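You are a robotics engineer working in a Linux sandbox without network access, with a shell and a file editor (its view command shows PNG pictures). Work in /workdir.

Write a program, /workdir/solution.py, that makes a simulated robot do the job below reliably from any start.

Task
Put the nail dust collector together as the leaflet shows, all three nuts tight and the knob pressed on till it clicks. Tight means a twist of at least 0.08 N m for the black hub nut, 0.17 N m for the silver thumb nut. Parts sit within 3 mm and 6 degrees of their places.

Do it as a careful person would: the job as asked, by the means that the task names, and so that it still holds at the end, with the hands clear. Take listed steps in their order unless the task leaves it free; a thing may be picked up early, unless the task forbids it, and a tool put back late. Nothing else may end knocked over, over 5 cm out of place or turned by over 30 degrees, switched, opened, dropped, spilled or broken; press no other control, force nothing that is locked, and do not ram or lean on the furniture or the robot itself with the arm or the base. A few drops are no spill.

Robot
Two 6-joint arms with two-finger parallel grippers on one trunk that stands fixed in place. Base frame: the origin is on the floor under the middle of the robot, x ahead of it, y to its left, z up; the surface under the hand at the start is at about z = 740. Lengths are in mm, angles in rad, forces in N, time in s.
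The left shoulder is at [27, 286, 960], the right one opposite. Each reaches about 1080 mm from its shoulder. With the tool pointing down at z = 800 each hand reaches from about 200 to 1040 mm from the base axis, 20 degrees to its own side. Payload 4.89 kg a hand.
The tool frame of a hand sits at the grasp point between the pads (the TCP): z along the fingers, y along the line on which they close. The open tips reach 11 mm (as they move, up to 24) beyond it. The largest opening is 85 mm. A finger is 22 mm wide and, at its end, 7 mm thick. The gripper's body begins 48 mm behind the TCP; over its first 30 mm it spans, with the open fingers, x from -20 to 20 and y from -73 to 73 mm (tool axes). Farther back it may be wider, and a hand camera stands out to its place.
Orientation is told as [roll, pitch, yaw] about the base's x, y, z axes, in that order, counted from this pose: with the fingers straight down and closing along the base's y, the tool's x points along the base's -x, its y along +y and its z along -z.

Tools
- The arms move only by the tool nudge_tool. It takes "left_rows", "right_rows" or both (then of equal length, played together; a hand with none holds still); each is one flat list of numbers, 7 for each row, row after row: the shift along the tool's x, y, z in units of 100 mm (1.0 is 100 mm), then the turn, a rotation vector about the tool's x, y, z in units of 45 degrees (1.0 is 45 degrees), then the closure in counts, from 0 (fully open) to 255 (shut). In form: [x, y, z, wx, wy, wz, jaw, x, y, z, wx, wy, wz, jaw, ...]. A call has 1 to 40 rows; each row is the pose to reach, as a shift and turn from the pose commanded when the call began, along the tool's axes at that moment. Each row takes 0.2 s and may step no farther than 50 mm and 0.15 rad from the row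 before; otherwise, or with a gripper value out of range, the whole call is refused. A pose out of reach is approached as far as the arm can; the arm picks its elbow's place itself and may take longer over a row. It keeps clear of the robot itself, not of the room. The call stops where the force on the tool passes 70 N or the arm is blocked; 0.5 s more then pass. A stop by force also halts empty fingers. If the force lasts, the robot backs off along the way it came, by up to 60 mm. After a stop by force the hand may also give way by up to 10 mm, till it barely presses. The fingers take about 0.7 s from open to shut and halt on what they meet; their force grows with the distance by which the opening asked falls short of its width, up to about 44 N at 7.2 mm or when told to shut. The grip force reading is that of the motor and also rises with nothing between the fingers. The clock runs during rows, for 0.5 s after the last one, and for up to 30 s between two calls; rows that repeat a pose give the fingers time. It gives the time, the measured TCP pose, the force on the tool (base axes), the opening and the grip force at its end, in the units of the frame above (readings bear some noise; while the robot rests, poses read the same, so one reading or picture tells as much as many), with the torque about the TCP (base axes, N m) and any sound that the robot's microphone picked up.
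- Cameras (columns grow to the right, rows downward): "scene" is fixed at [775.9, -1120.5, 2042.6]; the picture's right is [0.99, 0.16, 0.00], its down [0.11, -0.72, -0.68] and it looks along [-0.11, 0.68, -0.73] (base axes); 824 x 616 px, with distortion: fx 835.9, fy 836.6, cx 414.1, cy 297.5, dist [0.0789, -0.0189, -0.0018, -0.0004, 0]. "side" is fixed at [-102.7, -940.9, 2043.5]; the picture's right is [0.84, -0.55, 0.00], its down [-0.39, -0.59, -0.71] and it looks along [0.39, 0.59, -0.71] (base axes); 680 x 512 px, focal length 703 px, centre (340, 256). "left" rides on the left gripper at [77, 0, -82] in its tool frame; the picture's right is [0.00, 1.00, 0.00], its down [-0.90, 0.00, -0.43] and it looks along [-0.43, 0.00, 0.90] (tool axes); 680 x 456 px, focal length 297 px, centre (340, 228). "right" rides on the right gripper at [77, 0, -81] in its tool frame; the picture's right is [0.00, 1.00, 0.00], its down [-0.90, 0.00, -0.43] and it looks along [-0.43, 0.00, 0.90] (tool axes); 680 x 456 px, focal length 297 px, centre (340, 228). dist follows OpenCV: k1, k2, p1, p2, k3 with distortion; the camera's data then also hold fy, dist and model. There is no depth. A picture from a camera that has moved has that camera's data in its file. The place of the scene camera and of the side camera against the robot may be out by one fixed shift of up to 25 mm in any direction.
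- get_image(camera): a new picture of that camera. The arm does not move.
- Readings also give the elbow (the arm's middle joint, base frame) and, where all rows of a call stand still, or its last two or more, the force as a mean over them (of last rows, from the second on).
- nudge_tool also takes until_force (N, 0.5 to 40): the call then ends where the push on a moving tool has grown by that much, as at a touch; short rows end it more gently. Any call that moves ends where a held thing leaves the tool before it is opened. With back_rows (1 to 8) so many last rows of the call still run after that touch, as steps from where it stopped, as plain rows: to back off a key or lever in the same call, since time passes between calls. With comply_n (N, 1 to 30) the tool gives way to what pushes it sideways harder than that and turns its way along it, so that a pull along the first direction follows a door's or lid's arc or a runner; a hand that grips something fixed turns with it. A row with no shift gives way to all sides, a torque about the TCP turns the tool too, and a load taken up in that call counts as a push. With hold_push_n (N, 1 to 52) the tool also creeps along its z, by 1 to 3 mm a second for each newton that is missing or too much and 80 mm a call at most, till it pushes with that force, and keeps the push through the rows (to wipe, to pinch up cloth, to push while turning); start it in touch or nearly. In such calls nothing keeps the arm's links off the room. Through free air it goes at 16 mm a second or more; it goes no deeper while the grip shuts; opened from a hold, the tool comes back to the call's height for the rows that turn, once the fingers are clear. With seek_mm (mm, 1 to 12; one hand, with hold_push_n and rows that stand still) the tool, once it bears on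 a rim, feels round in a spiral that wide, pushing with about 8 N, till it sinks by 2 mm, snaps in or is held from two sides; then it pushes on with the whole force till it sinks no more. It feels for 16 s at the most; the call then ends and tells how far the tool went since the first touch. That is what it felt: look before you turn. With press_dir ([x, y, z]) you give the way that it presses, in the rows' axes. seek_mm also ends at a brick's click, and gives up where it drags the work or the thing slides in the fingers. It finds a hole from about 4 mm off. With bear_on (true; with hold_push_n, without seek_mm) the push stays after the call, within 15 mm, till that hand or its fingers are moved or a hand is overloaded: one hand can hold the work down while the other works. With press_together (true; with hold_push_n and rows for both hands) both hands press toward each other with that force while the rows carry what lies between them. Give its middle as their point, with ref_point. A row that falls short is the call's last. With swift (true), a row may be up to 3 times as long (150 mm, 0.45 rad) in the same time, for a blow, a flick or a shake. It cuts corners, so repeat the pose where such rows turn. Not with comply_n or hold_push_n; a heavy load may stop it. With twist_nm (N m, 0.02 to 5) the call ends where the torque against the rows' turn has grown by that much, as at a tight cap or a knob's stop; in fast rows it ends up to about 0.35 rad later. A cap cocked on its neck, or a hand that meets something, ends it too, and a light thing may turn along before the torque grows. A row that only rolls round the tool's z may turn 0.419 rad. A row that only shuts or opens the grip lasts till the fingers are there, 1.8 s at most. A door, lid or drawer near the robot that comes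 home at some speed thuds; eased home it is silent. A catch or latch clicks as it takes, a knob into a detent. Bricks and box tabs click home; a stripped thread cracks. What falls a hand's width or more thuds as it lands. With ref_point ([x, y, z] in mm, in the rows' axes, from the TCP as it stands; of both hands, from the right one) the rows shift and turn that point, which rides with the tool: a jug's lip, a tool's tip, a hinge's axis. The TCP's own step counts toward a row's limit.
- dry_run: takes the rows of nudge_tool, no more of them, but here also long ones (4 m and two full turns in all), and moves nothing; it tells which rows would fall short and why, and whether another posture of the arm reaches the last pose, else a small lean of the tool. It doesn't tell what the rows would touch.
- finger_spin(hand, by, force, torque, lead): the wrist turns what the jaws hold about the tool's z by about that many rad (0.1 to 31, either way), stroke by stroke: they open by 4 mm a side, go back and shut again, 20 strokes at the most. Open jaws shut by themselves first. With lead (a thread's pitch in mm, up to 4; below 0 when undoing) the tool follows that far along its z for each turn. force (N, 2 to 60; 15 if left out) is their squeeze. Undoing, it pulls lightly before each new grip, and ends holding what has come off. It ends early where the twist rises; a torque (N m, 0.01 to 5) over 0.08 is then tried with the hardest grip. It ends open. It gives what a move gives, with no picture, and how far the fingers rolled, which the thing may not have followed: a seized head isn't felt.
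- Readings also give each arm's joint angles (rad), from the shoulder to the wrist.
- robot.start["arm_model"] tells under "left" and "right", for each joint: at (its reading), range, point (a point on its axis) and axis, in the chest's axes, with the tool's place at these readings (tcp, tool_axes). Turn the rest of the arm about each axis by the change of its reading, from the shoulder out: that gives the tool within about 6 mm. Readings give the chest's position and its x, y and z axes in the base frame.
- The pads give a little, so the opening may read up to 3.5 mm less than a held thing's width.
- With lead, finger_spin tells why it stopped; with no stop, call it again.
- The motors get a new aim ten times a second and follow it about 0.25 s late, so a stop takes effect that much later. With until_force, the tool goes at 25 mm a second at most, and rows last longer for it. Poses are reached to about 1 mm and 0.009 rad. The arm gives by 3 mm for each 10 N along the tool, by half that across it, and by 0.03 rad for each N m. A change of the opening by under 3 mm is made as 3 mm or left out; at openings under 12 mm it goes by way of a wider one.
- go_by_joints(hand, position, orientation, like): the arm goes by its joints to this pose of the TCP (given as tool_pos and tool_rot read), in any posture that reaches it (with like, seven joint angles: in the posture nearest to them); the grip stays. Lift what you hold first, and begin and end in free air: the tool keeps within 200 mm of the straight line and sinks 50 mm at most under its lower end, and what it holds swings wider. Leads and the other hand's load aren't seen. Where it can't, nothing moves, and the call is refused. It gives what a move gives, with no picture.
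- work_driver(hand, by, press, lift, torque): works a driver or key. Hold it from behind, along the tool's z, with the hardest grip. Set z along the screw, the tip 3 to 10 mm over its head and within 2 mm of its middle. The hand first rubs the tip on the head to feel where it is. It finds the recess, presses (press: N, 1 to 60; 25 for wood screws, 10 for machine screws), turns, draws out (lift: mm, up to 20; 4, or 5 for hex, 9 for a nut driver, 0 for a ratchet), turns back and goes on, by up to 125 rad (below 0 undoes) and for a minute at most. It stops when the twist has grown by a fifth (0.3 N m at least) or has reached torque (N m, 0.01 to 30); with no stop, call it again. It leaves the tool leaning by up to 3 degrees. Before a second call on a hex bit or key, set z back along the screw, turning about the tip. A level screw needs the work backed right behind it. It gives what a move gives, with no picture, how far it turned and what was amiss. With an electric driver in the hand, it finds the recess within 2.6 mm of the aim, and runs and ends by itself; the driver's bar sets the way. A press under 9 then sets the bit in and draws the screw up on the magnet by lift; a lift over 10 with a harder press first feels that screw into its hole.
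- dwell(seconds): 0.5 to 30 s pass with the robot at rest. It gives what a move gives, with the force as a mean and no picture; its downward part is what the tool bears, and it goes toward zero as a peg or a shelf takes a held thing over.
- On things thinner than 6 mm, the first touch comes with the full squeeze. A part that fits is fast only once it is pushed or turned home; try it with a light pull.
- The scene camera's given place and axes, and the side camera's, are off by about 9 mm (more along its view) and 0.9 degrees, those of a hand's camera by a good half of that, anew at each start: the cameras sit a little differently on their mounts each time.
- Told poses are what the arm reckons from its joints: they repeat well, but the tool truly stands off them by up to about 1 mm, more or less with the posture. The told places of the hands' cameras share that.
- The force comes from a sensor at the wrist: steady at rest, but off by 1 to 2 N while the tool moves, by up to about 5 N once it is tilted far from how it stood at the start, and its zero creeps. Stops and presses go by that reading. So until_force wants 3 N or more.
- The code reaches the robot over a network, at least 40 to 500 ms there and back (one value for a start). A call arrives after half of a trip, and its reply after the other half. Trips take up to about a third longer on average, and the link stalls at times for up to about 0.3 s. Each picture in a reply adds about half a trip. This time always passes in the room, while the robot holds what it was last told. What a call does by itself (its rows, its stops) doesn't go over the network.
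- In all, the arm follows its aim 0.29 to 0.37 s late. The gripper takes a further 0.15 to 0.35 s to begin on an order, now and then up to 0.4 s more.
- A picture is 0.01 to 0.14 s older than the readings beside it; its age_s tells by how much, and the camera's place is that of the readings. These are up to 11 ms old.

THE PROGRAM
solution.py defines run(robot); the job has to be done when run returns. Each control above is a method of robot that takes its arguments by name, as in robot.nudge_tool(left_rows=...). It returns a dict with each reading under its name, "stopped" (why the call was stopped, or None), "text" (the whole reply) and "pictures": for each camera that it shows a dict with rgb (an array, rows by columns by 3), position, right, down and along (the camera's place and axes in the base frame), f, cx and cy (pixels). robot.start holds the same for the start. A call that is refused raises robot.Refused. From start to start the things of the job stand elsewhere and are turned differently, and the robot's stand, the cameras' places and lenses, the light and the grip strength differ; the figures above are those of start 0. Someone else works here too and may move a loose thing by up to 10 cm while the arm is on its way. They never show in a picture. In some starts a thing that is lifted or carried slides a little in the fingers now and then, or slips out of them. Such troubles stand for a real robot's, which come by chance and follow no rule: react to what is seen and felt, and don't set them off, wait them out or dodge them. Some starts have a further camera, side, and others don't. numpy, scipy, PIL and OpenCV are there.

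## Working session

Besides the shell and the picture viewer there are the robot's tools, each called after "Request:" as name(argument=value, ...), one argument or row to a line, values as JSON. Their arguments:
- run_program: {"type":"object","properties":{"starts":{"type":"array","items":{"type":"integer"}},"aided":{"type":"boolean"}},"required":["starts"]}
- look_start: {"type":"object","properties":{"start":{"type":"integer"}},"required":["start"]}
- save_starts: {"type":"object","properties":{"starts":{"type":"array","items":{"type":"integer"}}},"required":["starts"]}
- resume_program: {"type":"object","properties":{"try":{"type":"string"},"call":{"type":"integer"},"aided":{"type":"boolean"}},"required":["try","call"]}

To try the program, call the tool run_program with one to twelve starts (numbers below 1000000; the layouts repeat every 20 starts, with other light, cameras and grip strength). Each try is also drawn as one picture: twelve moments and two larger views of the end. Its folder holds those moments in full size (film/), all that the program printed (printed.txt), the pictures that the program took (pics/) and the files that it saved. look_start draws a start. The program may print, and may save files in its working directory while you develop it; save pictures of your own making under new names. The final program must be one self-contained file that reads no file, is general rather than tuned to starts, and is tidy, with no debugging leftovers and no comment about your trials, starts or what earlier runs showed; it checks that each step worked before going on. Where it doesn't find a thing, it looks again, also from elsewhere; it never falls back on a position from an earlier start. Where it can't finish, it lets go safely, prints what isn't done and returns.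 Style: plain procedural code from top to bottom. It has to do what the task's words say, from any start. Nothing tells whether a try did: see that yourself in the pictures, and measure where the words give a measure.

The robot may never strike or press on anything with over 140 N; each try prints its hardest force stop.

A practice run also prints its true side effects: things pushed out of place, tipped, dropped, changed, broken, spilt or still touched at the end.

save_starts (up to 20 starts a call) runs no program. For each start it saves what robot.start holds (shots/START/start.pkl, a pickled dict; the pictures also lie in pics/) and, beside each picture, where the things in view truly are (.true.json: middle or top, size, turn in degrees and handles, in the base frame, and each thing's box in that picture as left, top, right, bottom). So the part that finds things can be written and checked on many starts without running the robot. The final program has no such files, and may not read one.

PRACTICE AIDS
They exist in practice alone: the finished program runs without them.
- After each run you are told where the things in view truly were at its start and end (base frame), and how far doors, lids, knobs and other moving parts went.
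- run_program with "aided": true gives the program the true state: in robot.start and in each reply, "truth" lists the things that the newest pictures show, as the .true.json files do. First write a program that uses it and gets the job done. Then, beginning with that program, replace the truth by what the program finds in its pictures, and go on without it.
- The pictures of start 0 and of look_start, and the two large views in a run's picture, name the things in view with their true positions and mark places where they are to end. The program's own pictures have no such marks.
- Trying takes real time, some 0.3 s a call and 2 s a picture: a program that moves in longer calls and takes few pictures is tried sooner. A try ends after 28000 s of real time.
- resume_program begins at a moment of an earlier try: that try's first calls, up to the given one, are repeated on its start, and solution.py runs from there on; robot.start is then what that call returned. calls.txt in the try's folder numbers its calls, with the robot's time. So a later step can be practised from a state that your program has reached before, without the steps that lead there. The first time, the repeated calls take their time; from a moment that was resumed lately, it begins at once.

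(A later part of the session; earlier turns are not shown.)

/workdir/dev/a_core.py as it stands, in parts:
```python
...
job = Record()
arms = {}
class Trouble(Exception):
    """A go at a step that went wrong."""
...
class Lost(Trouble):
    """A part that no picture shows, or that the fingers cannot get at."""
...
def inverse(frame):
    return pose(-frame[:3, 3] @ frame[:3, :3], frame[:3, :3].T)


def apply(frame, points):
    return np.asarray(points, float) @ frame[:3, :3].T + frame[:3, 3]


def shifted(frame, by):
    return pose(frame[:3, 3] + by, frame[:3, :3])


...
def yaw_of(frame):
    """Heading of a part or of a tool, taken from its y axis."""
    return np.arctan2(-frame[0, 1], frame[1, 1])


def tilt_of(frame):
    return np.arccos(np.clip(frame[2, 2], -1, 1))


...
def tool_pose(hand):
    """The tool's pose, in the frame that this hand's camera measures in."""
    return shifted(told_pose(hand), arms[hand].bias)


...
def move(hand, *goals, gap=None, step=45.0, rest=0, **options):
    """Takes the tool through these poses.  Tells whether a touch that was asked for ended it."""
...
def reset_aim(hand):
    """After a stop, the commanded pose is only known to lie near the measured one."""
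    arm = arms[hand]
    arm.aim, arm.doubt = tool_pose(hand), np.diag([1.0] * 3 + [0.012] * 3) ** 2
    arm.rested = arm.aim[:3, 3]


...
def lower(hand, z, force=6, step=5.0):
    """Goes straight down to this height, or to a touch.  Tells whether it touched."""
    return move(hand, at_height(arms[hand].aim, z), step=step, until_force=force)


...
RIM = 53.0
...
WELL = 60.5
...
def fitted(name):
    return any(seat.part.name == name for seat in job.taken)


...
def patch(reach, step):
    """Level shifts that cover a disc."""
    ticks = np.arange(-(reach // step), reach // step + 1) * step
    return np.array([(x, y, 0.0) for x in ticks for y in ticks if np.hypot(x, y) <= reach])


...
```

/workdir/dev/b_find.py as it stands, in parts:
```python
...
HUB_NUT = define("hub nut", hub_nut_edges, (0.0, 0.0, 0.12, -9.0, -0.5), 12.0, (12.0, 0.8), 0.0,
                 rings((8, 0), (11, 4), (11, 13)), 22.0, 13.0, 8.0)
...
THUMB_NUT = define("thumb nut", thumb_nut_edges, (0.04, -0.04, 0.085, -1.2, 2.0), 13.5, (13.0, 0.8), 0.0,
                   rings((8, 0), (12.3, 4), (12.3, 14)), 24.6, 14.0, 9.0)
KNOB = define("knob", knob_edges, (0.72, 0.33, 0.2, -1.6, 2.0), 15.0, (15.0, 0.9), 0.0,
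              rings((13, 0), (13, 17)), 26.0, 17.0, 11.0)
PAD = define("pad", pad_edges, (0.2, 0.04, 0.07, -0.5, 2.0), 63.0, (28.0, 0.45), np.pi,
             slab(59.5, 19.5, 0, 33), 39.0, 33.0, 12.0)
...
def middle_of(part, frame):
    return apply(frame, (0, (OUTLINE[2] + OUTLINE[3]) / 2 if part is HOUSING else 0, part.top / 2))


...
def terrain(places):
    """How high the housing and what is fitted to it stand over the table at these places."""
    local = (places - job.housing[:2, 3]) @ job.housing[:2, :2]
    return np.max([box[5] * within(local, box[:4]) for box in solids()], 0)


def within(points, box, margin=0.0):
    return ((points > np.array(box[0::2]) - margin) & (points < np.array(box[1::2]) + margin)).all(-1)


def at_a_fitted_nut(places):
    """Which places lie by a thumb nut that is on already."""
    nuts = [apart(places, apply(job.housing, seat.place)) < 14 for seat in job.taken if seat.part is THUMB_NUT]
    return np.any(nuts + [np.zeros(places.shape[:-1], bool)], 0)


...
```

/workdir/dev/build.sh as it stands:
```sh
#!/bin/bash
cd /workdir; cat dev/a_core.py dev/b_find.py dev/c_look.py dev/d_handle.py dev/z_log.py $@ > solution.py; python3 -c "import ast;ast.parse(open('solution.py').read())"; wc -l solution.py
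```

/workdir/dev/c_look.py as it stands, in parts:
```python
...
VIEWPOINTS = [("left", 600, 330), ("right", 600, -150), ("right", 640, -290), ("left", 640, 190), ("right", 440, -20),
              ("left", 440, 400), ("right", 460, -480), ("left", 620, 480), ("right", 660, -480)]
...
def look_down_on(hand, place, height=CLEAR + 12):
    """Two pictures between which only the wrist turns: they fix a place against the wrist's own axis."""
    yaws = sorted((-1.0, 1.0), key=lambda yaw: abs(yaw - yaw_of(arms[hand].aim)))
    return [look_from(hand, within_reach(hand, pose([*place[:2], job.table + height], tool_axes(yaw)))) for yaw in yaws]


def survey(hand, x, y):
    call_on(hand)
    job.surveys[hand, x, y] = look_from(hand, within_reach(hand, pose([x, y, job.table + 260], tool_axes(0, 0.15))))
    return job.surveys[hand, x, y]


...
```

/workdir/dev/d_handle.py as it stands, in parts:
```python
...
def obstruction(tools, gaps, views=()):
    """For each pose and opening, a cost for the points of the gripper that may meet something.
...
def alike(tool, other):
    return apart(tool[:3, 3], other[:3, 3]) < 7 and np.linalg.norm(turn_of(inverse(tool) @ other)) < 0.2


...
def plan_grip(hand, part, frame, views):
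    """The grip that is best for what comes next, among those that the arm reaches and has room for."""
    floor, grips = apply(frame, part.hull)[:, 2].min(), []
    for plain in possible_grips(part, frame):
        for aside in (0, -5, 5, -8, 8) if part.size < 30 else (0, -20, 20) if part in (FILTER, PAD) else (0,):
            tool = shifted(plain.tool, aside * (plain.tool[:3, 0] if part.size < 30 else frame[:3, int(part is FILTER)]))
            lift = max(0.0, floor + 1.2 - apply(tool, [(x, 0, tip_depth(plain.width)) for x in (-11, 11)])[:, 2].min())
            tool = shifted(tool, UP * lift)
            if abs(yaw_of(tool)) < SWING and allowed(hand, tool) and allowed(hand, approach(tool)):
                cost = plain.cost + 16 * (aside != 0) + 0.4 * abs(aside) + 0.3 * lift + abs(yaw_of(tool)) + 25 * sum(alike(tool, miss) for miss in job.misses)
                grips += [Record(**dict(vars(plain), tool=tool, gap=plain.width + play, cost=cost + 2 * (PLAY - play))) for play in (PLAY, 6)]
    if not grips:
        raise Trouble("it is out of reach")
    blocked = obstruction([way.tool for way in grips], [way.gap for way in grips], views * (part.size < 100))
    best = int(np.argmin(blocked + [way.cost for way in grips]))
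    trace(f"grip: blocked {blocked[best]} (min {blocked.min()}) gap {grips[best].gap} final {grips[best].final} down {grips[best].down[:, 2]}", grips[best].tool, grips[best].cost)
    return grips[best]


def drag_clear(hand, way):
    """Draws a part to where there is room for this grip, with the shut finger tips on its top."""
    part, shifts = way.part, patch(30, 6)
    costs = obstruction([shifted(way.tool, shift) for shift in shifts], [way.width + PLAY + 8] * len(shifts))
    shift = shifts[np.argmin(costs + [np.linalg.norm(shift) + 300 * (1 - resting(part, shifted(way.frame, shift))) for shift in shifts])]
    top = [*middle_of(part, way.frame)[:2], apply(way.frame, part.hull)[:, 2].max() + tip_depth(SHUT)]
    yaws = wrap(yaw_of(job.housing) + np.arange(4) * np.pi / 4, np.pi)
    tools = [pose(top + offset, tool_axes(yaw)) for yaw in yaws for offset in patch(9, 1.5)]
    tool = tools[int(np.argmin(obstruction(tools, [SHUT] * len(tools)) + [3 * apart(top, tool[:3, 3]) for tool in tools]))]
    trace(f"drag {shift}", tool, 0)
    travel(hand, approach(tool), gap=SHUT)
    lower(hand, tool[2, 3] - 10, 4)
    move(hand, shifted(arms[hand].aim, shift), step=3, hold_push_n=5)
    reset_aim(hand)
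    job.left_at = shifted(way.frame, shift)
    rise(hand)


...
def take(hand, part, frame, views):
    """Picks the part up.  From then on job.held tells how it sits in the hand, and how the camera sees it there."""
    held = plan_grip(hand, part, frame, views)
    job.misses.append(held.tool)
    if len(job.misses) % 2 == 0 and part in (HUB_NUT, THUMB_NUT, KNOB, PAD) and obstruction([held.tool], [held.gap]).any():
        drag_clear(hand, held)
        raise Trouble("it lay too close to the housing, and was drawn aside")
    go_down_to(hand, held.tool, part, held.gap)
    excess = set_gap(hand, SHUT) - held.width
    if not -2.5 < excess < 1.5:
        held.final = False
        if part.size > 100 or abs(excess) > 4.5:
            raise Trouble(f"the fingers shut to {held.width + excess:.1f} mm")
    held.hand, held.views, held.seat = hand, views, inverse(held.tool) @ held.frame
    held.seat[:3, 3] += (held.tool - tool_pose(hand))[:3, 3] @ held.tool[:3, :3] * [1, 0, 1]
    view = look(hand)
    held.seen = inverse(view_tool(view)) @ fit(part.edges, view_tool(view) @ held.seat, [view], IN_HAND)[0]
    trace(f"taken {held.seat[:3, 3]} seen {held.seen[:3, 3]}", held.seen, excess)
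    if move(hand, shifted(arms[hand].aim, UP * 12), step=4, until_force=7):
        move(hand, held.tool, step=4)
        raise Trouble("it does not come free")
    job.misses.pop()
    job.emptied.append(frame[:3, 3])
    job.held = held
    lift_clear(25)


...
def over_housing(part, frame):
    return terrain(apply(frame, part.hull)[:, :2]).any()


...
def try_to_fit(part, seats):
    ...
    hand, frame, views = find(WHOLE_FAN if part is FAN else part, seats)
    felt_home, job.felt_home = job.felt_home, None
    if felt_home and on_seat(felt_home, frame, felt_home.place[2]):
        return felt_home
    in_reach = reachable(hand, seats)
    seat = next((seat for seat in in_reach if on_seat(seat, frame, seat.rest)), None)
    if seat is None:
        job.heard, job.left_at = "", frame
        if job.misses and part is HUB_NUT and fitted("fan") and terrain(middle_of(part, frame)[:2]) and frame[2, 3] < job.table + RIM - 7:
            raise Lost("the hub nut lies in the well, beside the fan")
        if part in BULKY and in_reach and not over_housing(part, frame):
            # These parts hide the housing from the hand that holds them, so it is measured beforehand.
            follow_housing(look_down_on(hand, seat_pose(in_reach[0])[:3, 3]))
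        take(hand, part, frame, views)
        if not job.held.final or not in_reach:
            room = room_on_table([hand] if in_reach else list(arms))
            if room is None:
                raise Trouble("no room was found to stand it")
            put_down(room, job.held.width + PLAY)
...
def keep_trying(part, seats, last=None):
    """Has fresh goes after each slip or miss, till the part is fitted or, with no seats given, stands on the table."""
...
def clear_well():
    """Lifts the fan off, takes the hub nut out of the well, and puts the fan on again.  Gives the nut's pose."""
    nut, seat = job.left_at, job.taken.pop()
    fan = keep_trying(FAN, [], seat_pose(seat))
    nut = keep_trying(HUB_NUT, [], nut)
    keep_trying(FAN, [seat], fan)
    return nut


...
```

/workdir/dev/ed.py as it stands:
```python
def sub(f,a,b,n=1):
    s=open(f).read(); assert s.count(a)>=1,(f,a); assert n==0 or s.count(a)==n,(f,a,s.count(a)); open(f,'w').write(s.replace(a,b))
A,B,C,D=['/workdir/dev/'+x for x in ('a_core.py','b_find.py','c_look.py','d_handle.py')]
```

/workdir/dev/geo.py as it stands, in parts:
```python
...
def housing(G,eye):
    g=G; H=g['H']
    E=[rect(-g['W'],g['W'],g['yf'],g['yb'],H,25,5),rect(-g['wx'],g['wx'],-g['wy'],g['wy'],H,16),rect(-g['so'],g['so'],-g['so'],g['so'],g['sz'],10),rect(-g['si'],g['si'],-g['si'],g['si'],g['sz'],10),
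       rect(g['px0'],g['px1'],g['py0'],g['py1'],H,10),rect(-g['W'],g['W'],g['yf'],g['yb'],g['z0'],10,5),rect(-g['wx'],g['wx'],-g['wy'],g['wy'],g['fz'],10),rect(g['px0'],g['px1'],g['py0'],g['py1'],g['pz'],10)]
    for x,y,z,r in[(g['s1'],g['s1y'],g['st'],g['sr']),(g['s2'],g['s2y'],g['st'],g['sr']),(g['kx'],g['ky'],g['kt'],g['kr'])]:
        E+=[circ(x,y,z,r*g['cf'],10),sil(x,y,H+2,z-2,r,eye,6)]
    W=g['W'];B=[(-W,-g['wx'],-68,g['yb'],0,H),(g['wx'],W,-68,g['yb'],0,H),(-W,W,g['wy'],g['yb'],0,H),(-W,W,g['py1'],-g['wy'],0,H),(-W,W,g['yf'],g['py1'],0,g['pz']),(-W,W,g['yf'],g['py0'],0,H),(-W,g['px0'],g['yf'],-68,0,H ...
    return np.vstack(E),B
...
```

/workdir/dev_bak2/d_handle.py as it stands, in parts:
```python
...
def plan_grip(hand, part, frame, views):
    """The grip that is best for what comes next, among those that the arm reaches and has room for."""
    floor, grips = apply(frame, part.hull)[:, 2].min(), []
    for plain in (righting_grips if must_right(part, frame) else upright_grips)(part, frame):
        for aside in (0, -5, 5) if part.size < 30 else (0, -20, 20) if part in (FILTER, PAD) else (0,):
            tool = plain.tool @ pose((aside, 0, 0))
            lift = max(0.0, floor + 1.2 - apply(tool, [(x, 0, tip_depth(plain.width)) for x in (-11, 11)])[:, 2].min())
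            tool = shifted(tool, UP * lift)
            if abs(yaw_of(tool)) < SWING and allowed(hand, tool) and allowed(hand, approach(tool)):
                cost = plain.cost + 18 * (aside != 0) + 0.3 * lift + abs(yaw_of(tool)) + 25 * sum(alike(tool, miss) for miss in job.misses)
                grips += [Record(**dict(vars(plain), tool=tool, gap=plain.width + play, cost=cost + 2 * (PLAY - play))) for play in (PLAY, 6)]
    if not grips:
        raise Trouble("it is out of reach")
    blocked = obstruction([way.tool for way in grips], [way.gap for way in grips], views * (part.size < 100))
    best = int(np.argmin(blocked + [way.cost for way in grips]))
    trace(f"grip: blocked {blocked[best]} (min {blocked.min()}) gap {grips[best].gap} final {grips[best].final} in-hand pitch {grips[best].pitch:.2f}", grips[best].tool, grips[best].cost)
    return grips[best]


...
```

View /workdir/dev/m1.png

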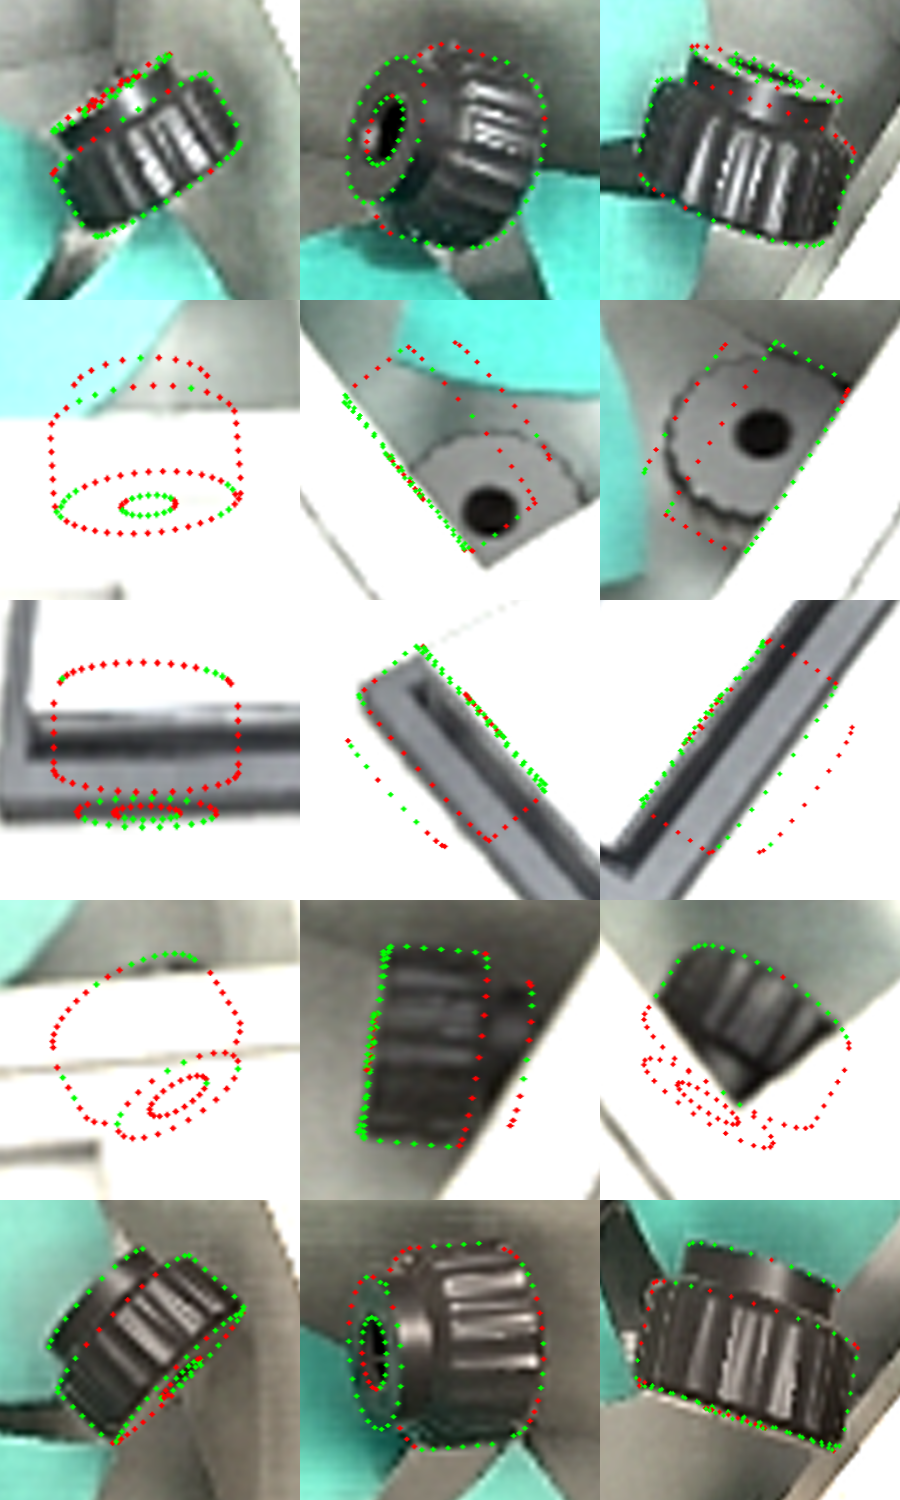

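```bash
cd /workdir && python3 - <<'EOF'
exec(open('/workdir/dev/ed.py').read())
sub(B,'''def at_a_fitted_nut(places):''','''def over_open_well(place):
    return not fitted("filter") and within(apply(inverse(job.housing), place)[:2], (-WELL, WELL) * 2)


def at_a_fitted_nut(places):''')
sub(C,'''    yaws = sorted((-1.0, 1.0), key''','''    if over_open_well(place):
        # Only from over its middle is all of the well's floor in sight.
        place = job.housing[:3, 3]
    yaws = sorted((-1.0, 1.0), key''')
sub(D,'''    floor, grips = apply(frame, part.hull)[:, 2].min(), []
''','''    # A small part on the housing is first got off it, in a shallow grip from as straight above as may be.
    cramped = part.size < 20 and over_housing(part, frame)
    floor, grips = apply(frame, part.hull)[:, 2].min() + (4.2 if cramped else 1.2), []
''')
sub(D,'''for aside in (0, -5, 5, -8, 8) if''','''for aside in (0, -5, 5) if''')
sub(D,'''floor + 1.2 - apply''','''floor - apply''')
sub(D,'''                cost = plain.cost + 16 * (aside != 0) + 0.4 * abs(aside) + 0.3 * lift + abs(yaw_of(tool)) + 25 * sum(alike(tool, miss) for miss in job.misses)
''','''                cost = plain.cost + 18 * (aside != 0) + 0.3 * lift + abs(yaw_of(tool)) + 25 * cramped * (np.pi - tilt_of(tool))
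                cost += 25 * sum(alike(tool, miss) for miss in job.misses)
''')
sub(D,'''way.part, patch(30, 6)''','''way.part, patch(42, 6)''')
sub(D,'''    lower(hand, tool[2, 3] - 10, 4)
    move(hand, shifted(arms[hand].aim, shift), step=3, hold_push_n=5)
    reset_aim(hand)
    job.left_at = shifted(way.frame, shift)
''','''    if not lower(hand, tool[2, 3] - 14, 4) or abs(tool_pose(hand)[2, 3] - tool[2, 3]) > 6:
        raise Trouble("it was not felt where it was seen")
    move(hand, shifted(arms[hand].aim, shift), step=3, hold_push_n=5)
    reset_aim(hand)
    job.left_at, job.misses = shifted(way.frame, shift), []
''')
sub(D,'''    if len(job.misses) % 2 == 0 and part in (HUB_NUT, THUMB_NUT, KNOB, PAD) and obstruction([held.tool], [held.gap]).any():
''','''    if part in (HUB_NUT, THUMB_NUT, KNOB, PAD) and obstruction([held.tool], [held.gap])[0] > 60 * (len(job.misses) % 2):
''')
sub(D,'''        if job.misses and part is HUB_NUT and fitted("fan") and terrain(middle_of(part, frame)[:2]) and frame[2, 3] < job.table + RIM - 7:
            raise Lost("the hub nut lies in the well, beside the fan")
''','''        if part is HUB_NUT and fitted("fan") and over_open_well(frame[:3, 3]) and (job.misses or frame[2, 3] < job.table + 23):
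            raise Lost("the hub nut lies in the well, beside the fan")
''')
sub(D,'''    nut = keep_trying(HUB_NUT, [], nut)
''','''    job.surveys = {}
    for viewpoint in VIEWPOINTS[:2]:
        survey(*viewpoint)
    nut = keep_trying(HUB_NUT, [], nut)
''')
EOF
grep -n "def over_housing" -A2 dev/d_handle.py; bash dev/build.sh dev/zz_drop.py
```

```text
266:def over_housing(part, frame):
267-    return terrain(apply(frame, part.hull)[:, :2]).any()
268-
1881 solution.py
```

```bash
cd /workdir && ls dev | head -100 && wc -l dev/a_core.py dev/b_find.py dev/c_look.py dev/d_handle.py solution.py; cat dev/build.sh dev/final.sh; cat dev/zz_drop.py; ls runs | tail -20
```

```text
G.pkl
a_core.py
b_find.py
ba.py
ba2.py
build.sh
c_look.py
cases.pkl
cases.py
cases2.py
chk.py
d_handle.py
ed.py
exp1.py
exp2.py
exp3.py
final.sh
fing.py
geo.py
geo2.py
k.sh
left0.pkl
lib0.py
m1.png
m2.png
m3.png
mkresume.py
mont.py
names.py
o1.py
off.py
offcal.py
old1
pl.sh
reach.py
safe_014.py
sc0.png
sc10.png
summ.py
t1.py
t10.py
t11.py
t12.py
t13.py
t14.py
t15.py
t16.py
t17.py
t18.py
t19.py
t2.py
t20.py
t21.py
t22.py
t23.py
t24.py
t25.py
t26.py
t27.py
t28.py
t29.py
t3.py
t30.py
t31.py
t32.py
t33.py
t34.py
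t35.py
t36.py
t37.py
t38.py
t39.py
t4.py
t40.py
t41.py
t42.py
t43.py
t5.py
t6.py
t7.py
t8.py
t9.py
v.py
x0.npy
z_log.py
zz_drop.py
zz_resume.py
   660 dev/a_core.py
   314 dev/b_find.py
   214 dev/c_look.py
   600 dev/d_handle.py
  1881 solution.py
  3669 total
#!/bin/bash
cd /workdir; cat dev/a_core.py dev/b_find.py dev/c_look.py dev/d_handle.py dev/z_log.py $@ > solution.py; python3 -c "import ast;ast.parse(open('solution.py').read())"; wc -l solution.py
#!/bin/bash
# the program without the practice log
cd /workdir; cat dev/a_core.py dev/b_find.py dev/c_look.py dev/d_handle.py | grep -v "trace(" > solution.py
python3 -c "import ast;ast.parse(open('solution.py').read())" && wc -l solution.py


# ---- practice only: let parts fall on the way, to exercise the recovery
import re
START = int(re.findall(r'\d+', os.getcwd())[-1]); MODE = START // 1000
note('cwd', os.getcwd(), 'mode', MODE)
RNG = np.random.default_rng(START)
PLAN = {1: ([0, 1, 2], {'motor': 2, 'fan': 2, 'hub nut': 3}), 2: ([3, 4, 5, 6], {'filter': 1, 'grille': 2, 'thumb nut': 3}),
        3: ([7, 8], {'knob': 2, 'pad': 2}), 4: ([7, 8], {'knob': 1, 'pad': 1}),
        5: ([0, 1, 2], {'hub nut': 1}), 6: ([1], {'fan': 3}), 7: ([3, 4], {'filter': 2, 'grille': 1}), 8: ([8], {'pad': 3})}[MODE]
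STEPS = [STEPS[i] for i in PLAN[0]]; DROPS = PLAN[1]; DEV.cap = {5: 1000}.get(MODE, 680)
if MODE == 6: STEPS = [[seat_for(MOTOR, (0, 0, 8), 13, 8, 3.5, [(-20, 20, -20, 20, 0, 22), (-3, 3, -3, 3, 0, 49)])]] + STEPS
_hover = hover
def hover(seat, z, step):
    held = job.held; hand = held.hand
    if DROPS.get(held.part.name, 0) > 0 and z > 100:
        DROPS[held.part.name] -= 1
        if MODE == 4:
            half = held.part.width / 2 + 2
            sides = [((0, OUTLINE[3] + half), 0), ((0, OUTLINE[2] - half), 0), ((OUTLINE[0] - half, -30), np.pi / 2), ((OUTLINE[1] + half, -30), np.pi / 2)]
            (x, y), a = min(sides, key=lambda q: apply(job.housing, (*q[0], 0))[0])
            T = min((job.housing @ flat((x, y, 0), a + k) @ inverse(held.seat) for k in (0, np.pi)), key=lambda T: abs(yaw_of(T)))
            travel(hand, at_height(T, carrying_height()), step=25)
            lower(hand, job.table + RIM + 3 + tip_depth(held.width))
            note('DROP by the wall'); job.left_at = tool_pose(hand) @ held.seat
            set_gap(hand, held.width + 10); set_gap(hand, SHUT)
            raise Slipped
        path = leg(arms[hand].aim, placing_pose(seat, held.seat, z), step, 0.135)
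        k = int(RNG.integers({5: len(path) - 1, 6: max(0, len(path) - 6), 7: max(0, len(path) - 6)}.get(MODE, 0), len(path) + 1 - (MODE in (6, 7)))); n = min(len(path), k + 3)
        start, rows = arms[hand].aim, []
        for i, T in enumerate((path + path[-1:] * 3)[:k + 3]):
            c = inverse(start) @ T; arms[hand].aim = T
            rows += [*(c[:3, 3] / 100), *(turn_of(c) / (np.pi / 4)), counts(SHUT if i < k else held.part.width + 12)]
        note('DROP', k, 'of', len(path))
        send('nudge_tool', **{f'{hand}_rows': [round(float(x), 6) for x in rows]})
        reset_aim(hand); set_gap(hand, SHUT)
        raise Slipped
    return _hover(seat, z, step)
def screw(hand, seat, height): note('no screwing')
_confirm = confirm
def confirm(hand, seat):
    if seat.torque: seat = Record(**dict(vars(seat), place=np.array([*seat.place[:2], seat.rest])))
    return _confirm(hand, seat)
015_start200
015_start201
015_start202
015_start203
015_start204
015_start205
015_start206
015_start207
015_start208
015_start209
015_start210
015_start211
016_start208
017_start208
018_start5001
018_start5002
018_start5003
018_start5006
018_start5009
018_start5012
```

```bash
cd /workdir && sed -n 1,340p dev/a_core.py
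```

```text
"""Puts the nail dust collector together in the order of its leaflet.

Poses are 4 x 4 matrices in the base frame (mm).  A part's frame has its origin in the middle
of its underside; the housing's lies under the middle of the fan well, x along the two studs.
"""
from types import SimpleNamespace as Record

import cv2
import numpy as np
from scipy.optimize import least_squares
from scipy.spatial.transform import Rotation

UP = np.array([0.0, 0.0, 1.0])
TOOL_DOWN = np.diag([-1.0, 1.0, -1.0])
CAMERA_AXES = np.array([[0.0, -0.90283, -0.43], [1.0, 0.0, 0.0], [0.0, -0.43, 0.90283]])
CAMERA_PLACE = np.array([77.05, 0.0, -81.7])
OPEN = 86.0
SHUT = 0.0
REACH = 805.0
SWING = 2.2
CLEAR = 104.0

job = Record()
arms = {}


class Trouble(Exception):
    """A go at a step that went wrong."""


class HousingMoved(Trouble):
    def __str__(self):
        return "the housing is not where it was"


class Slipped(Trouble):
    def __str__(self):
        return "it slipped out of the fingers"


class Lost(Trouble):
    """A part that no picture shows, or that the fingers cannot get at."""


# ---------------------------------------------------------------- poses

def pose(place=(0, 0, 0), axes=None):
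    result = np.eye(4)
    result[:3, 3] = place
    if axes is not None:
        result[:3, :3] = axes
    return result


def turn(vector):
    return Rotation.from_rotvec(vector).as_matrix()


def turn_of(axes):
    return Rotation.from_matrix(axes[:3, :3]).as_rotvec()


def flat(place, yaw=0.0):
    return pose(place, turn(UP * yaw))


def inverse(frame):
    return pose(-frame[:3, 3] @ frame[:3, :3], frame[:3, :3].T)


def apply(frame, points):
    return np.asarray(points, float) @ frame[:3, :3].T + frame[:3, 3]


def shifted(frame, by):
    return pose(frame[:3, 3] + by, frame[:3, :3])


def at_height(frame, z):
    return shifted(frame, UP * (z - frame[2, 3]))


def wrap(angle, period=2 * np.pi):
    return (angle + period / 2) % period - period / 2


def yaw_of(frame):
    """Heading of a part or of a tool, taken from its y axis."""
    return np.arctan2(-frame[0, 1], frame[1, 1])


def tilt_of(frame):
    return np.arccos(np.clip(frame[2, 2], -1, 1))


def tool_axes(yaw, pitch=0.0):
    return turn(UP * yaw) @ turn([0, pitch, 0]) @ TOOL_DOWN


# ---------------------------------------------------------------- the arms

def send(control, **arguments):
    """Makes a call and keeps its readings."""
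    job.reply = getattr(job.robot, control)(**arguments)
    job.heard += str(job.reply.get("heard") or "")
    return job.reply


def reading(hand, name):
    return np.array(job.reply[f"{hand}_{name}"], float)


def told_pose(hand):
    return pose(reading(hand, "tool_pos"), Rotation.from_euler("xyz", reading(hand, "tool_rot")).as_matrix() @ TOOL_DOWN)


def tool_pose(hand):
    """The tool's pose, in the frame that this hand's camera measures in."""
    return shifted(told_pose(hand), arms[hand].bias)


def counts(gap):
    return float(np.clip(round((86.5 - gap) / 0.34), 0, 255)) if gap < OPEN else 0.0


def tip_depth(gap):
    """How far the finger tips reach beyond the TCP at this opening."""
    return np.sqrt(57.15 ** 2 - (gap / 2 - 5.8) ** 2) - 33.5


def between(start, goal, share):
    """A pose on the way; the heading never passes through the wrist's stop at half a turn."""
    yaw0, yaw1 = yaw_of(start), yaw_of(goal)
    rest0, rest1 = turn(-UP * yaw0) @ start[:3, :3], turn(-UP * yaw1) @ goal[:3, :3]
    axes = turn(UP * (yaw0 + share * (yaw1 - yaw0))) @ turn(share * turn_of(rest1 @ rest0.T)) @ rest0
    return pose(start[:3, 3] + share * (goal[:3, 3] - start[:3, 3]), axes)


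def leg(start, goal, step, angle_step):
    middle = between(start, goal, 0.5)
    angle = sum(np.linalg.norm(turn_of(inverse(a) @ b)) for a, b in ((start, middle), (middle, goal)))
    count = int(max(1, np.ceil(np.linalg.norm(goal[:3, 3] - start[:3, 3]) / step), np.ceil(angle / angle_step)))
    return [between(start, goal, (i + 1) / count) for i in range(count)]


def move(hand, *goals, gap=None, step=45.0, rest=0, **options):
    """Takes the tool through these poses.  Tells whether a touch that was asked for ended it."""
    arm = arms[hand]
    arm.gap = arm.gap if gap is None else gap
    poses = [arm.aim]
    for goal in goals:
        poses += leg(poses[-1], goal, step, 0.135)
    poses = poses[1:] + poses[-1:] * rest
    while poses:
        rows, start = [], arm.aim
        while poses and len(rows) < 40 * 7 and (not rows or np.linalg.norm(rows[-4:-1]) < 3.2):
            arm.aim, poses = poses[0], poses[1:]
            change = inverse(start) @ arm.aim
            rows += [*(change[:3, 3] / 100), *(turn_of(change) / (np.pi / 4)), counts(arm.gap)]
        reply = send("nudge_tool", **{f"{hand}_rows": [round(float(x), 6) for x in rows]}, **options)
        if "as much as was asked" in (reply["stopped"] or ""):
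            way = arm.aim[:3, 3] - start[:3, 3]
            arm.aim = shifted(arm.aim, way * (way @ (tool_pose(hand) - arm.aim)[:3, 3]) / max(way @ way, 1e-9))
            arm.doubt[2, 2] += 2.0
            return True
        if reply["stopped"] or "out of reach" in reply["text"]:
            reset_aim(hand)
            if "left the tool" in (reply["stopped"] or ""):
                raise Slipped
            raise Trouble(reply["stopped"] or "a pose is out of reach")
    return False


def reset_aim(hand):
    """After a stop, the commanded pose is only known to lie near the measured one."""
    arm = arms[hand]
    arm.aim, arm.doubt = tool_pose(hand), np.diag([1.0] * 3 + [0.012] * 3) ** 2
    arm.rested = arm.aim[:3, 3]


def refine_aim(hand):
    """Rows count from the commanded pose, so a Kalman filter keeps track of it whenever the hand rests in free air."""
    arm, tool = arms[hand], tool_pose(hand)
    lever = np.eye(6)
    lever[:3, 3:] = np.cross(np.eye(3), arm.aim[:3, 3] - arm.rested).T
    doubt = lever @ arm.doubt @ lever.T + np.diag([0.12] * 3 + [0.0003] * 3) ** 2
    gain = doubt @ np.linalg.inv(doubt + np.diag([0.3] * 3 + [0.005] * 3) ** 2)
    change = gain @ np.r_[(tool - arm.aim)[:3, 3], turn_of(tool @ inverse(arm.aim))]
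    arm.aim = pose(arm.aim[:3, 3] + change[:3], turn(change[3:]) @ arm.aim[:3, :3])
    arm.doubt, arm.rested = doubt - gain @ doubt, arm.aim[:3, 3]


def lower(hand, z, force=6, step=5.0):
    """Goes straight down to this height, or to a touch.  Tells whether it touched."""
    return move(hand, at_height(arms[hand].aim, z), step=step, until_force=force)


def travel(hand, goal, gap=None, step=45.0):
    """Goes to a pose in free air, no lower than either end, and comes to rest there."""
    arm = arms[hand]
    rise = goal[2, 3] - arm.aim[2, 3]
    move(hand, *[within_reach(hand, at_height(arm.aim, goal[2, 3]))] * int(rise > 20), goal, gap=gap, step=step, rest=1)
    refine_aim(hand)


def set_gap(hand, gap):
    move(hand, arms[hand].aim, gap=gap)
    return float(reading(hand, "finger_gap"))


def wrist_of(tool):
    return tool[:3, 3] - 242 * tool[:3, 2]


def stretch(hand, tool):
    """How far the arm's two long links must reach for this pose of the tool."""
    arm = arms[hand]
    wrist = wrist_of(tool) - arm.shoulder
    bearing = np.arctan2(wrist[1], wrist[0]) + arm.side * np.arcsin(min(1, 134 / np.hypot(*wrist[:2])))
    across = np.array([-np.sin(bearing), np.cos(bearing), 0])
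    link = np.cross(tool[:3, 2], across)
    return np.linalg.norm(wrist + arm.side * 134 * across - 100 * link / np.linalg.norm(link))


def overstep(tool):
    """How far the hand or the wrist stands beyond the left end of the work place, where the wall comes near."""
    return max(tool[1, 3], wrist_of(tool)[1]) - (420 if job.housing is None else middle_of(HOUSING, job.housing)[1] + 500)


def allowed(hand, tool):
    return stretch(hand, tool) < REACH and overstep(tool) <= 0


def within_reach(hand, tool):
    """The allowed pose nearest to this one."""
    tool = shifted(tool, [0, -max(0, overstep(tool)), 0])
    inward = (arms[hand].shoulder - tool[:3, 3]) * [1, 1, 0]
    while stretch(hand, tool) > REACH:
        tool = shifted(tool, 3 * inward / np.linalg.norm(inward))
    return tool


def reaches(hand, place):
    return allowed(hand, pose([*place[:2], job.table + CLEAR + 35], TOOL_DOWN))


def park(hand):
    travel(hand, within_reach(hand, pose([450, 480 * arms[hand].side, job.table + 210], TOOL_DOWN)))
    arms[hand].parked = True


def call_on(hand):
    """Gets the other arm out of the way of this one."""
    for other in arms:
        if other != hand and not arms[other].parked:
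            park(other)
    arms[hand].parked = False


# ---------------------------------------------------------------- pictures

def make_view(hand, shot, gap):
    left, _, right = np.linalg.svd(np.array([shot["right"], shot["down"], shot["along"]], float).T)
    rgb = np.asarray(shot["rgb"], np.float32)
    smooth = cv2.GaussianBlur(rgb, (0, 0), 0.7)
    view = Record(hand=hand, told=pose(shot["position"], left @ right), rgb=smooth, gap=gap, focal=shot["f"],
                  centre=np.array([shot["cx"], shot["cy"]]) - 0.5, fields={}, matches={})
    view.covered = cover(view, [apply(view_tool(view), hull) for hull in gripper_hulls(gap)])
    return view


def look(hand):
    shot = job.robot.get_image(camera=hand)["pictures"][hand]
    return make_view(hand, shot, float(reading(hand, "finger_gap")))


def view_camera(view):
    return view.told @ arms[view.hand].mount


def view_tool(view):
    return view.told @ inverse(pose(arms[view.hand].camera_place, CAMERA_AXES))


def project(view, points):
    local = apply(inverse(view_camera(view)), points)
    return local[..., :2] / np.maximum(local[..., 2:], 1.0) * view.focal + view.centre


def box_corners(x0, x1, y0, y1, z0, z1):
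    return np.array([(x, y, z) for x in (x0, x1) for y in (y0, y1) for z in (z0, z1)], float)


def gripper_hulls(gap):
    """Convex pieces of the gripper in the tool frame."""
    half, tip = gap / 2, tip_depth(gap)
    finger = [box_corners(-11, 11, half, half + 7.5, tip - 38, tip),
              box_corners(-8, 8, half, half + 14, tip - 45, tip - 6),
              np.vstack([box_corners(-15, 15, half - 1, half + 33, tip - 56, tip - 40), box_corners(-20, 20, 5, 66, -75, -62)])]
    return finger + [hull * [1, -1, 1] for hull in finger] + [box_corners(-20, 20, -35, 35, -75, -48)]


def cover(view, hulls, margin=3):
    """The part of the picture that these convex bodies hide."""
    mask = np.zeros(view.rgb.shape[:2], np.uint8)
    for hull in hulls:
        outline = np.clip(project(view, hull), -5000, 5000).astype(np.int32)
        cv2.fillConvexPoly(mask, cv2.convexHull(outline), 1)
    return cv2.dilate(mask, np.ones((2 * margin + 1,) * 2, np.uint8)) > 0


def in_sight(view, pixels):
    limit = np.array(view.covered.shape[::-1]) - 4
    inside = ((pixels > 3) & (pixels < limit)).all(-1)
    index = np.clip(pixels + 0.5, 0, limit).astype(int)
    return inside & ~view.covered[index[..., 1], index[..., 0]]


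def sample(image, pixels):
    pixels = pixels.astype(np.float32)
    return cv2.remap(image, pixels[..., 0], pixels[..., 1], cv2.INTER_LINEAR, borderMode=cv2.BORDER_REPLICATE)


# ---------------------------------------------------------------- edge models
# An edge sample is a point, a tangent (anticlockwise from above) and a shade:
# 1 where the inside is the brighter side, -1 where it is the darker, 0 where that varies.

def line(a, b, spacing, shade=0, trim=2.0):
    a, b = np.array(a, float), np.array(b, float)
    length = np.linalg.norm(b - a)
    along = np.linspace(trim, length - trim, max(2, int(length / spacing)))[:, None]
    return np.c_[a + along * (b - a) / length, np.tile([*((b - a) / length), shade], (len(along), 1))]


def rectangle(x0, x1, y0, y1, z, spacing, shade=0, trim=3.0):
    corners = [(x0, y0, z), (x1, y0, z), (x1, y1, z), (x0, y1, z)]
    return np.vstack([line(corners[i - 1], corners[i], spacing, shade, trim) for i in range(4)])


def square(half, z, spacing, shade=0):
```

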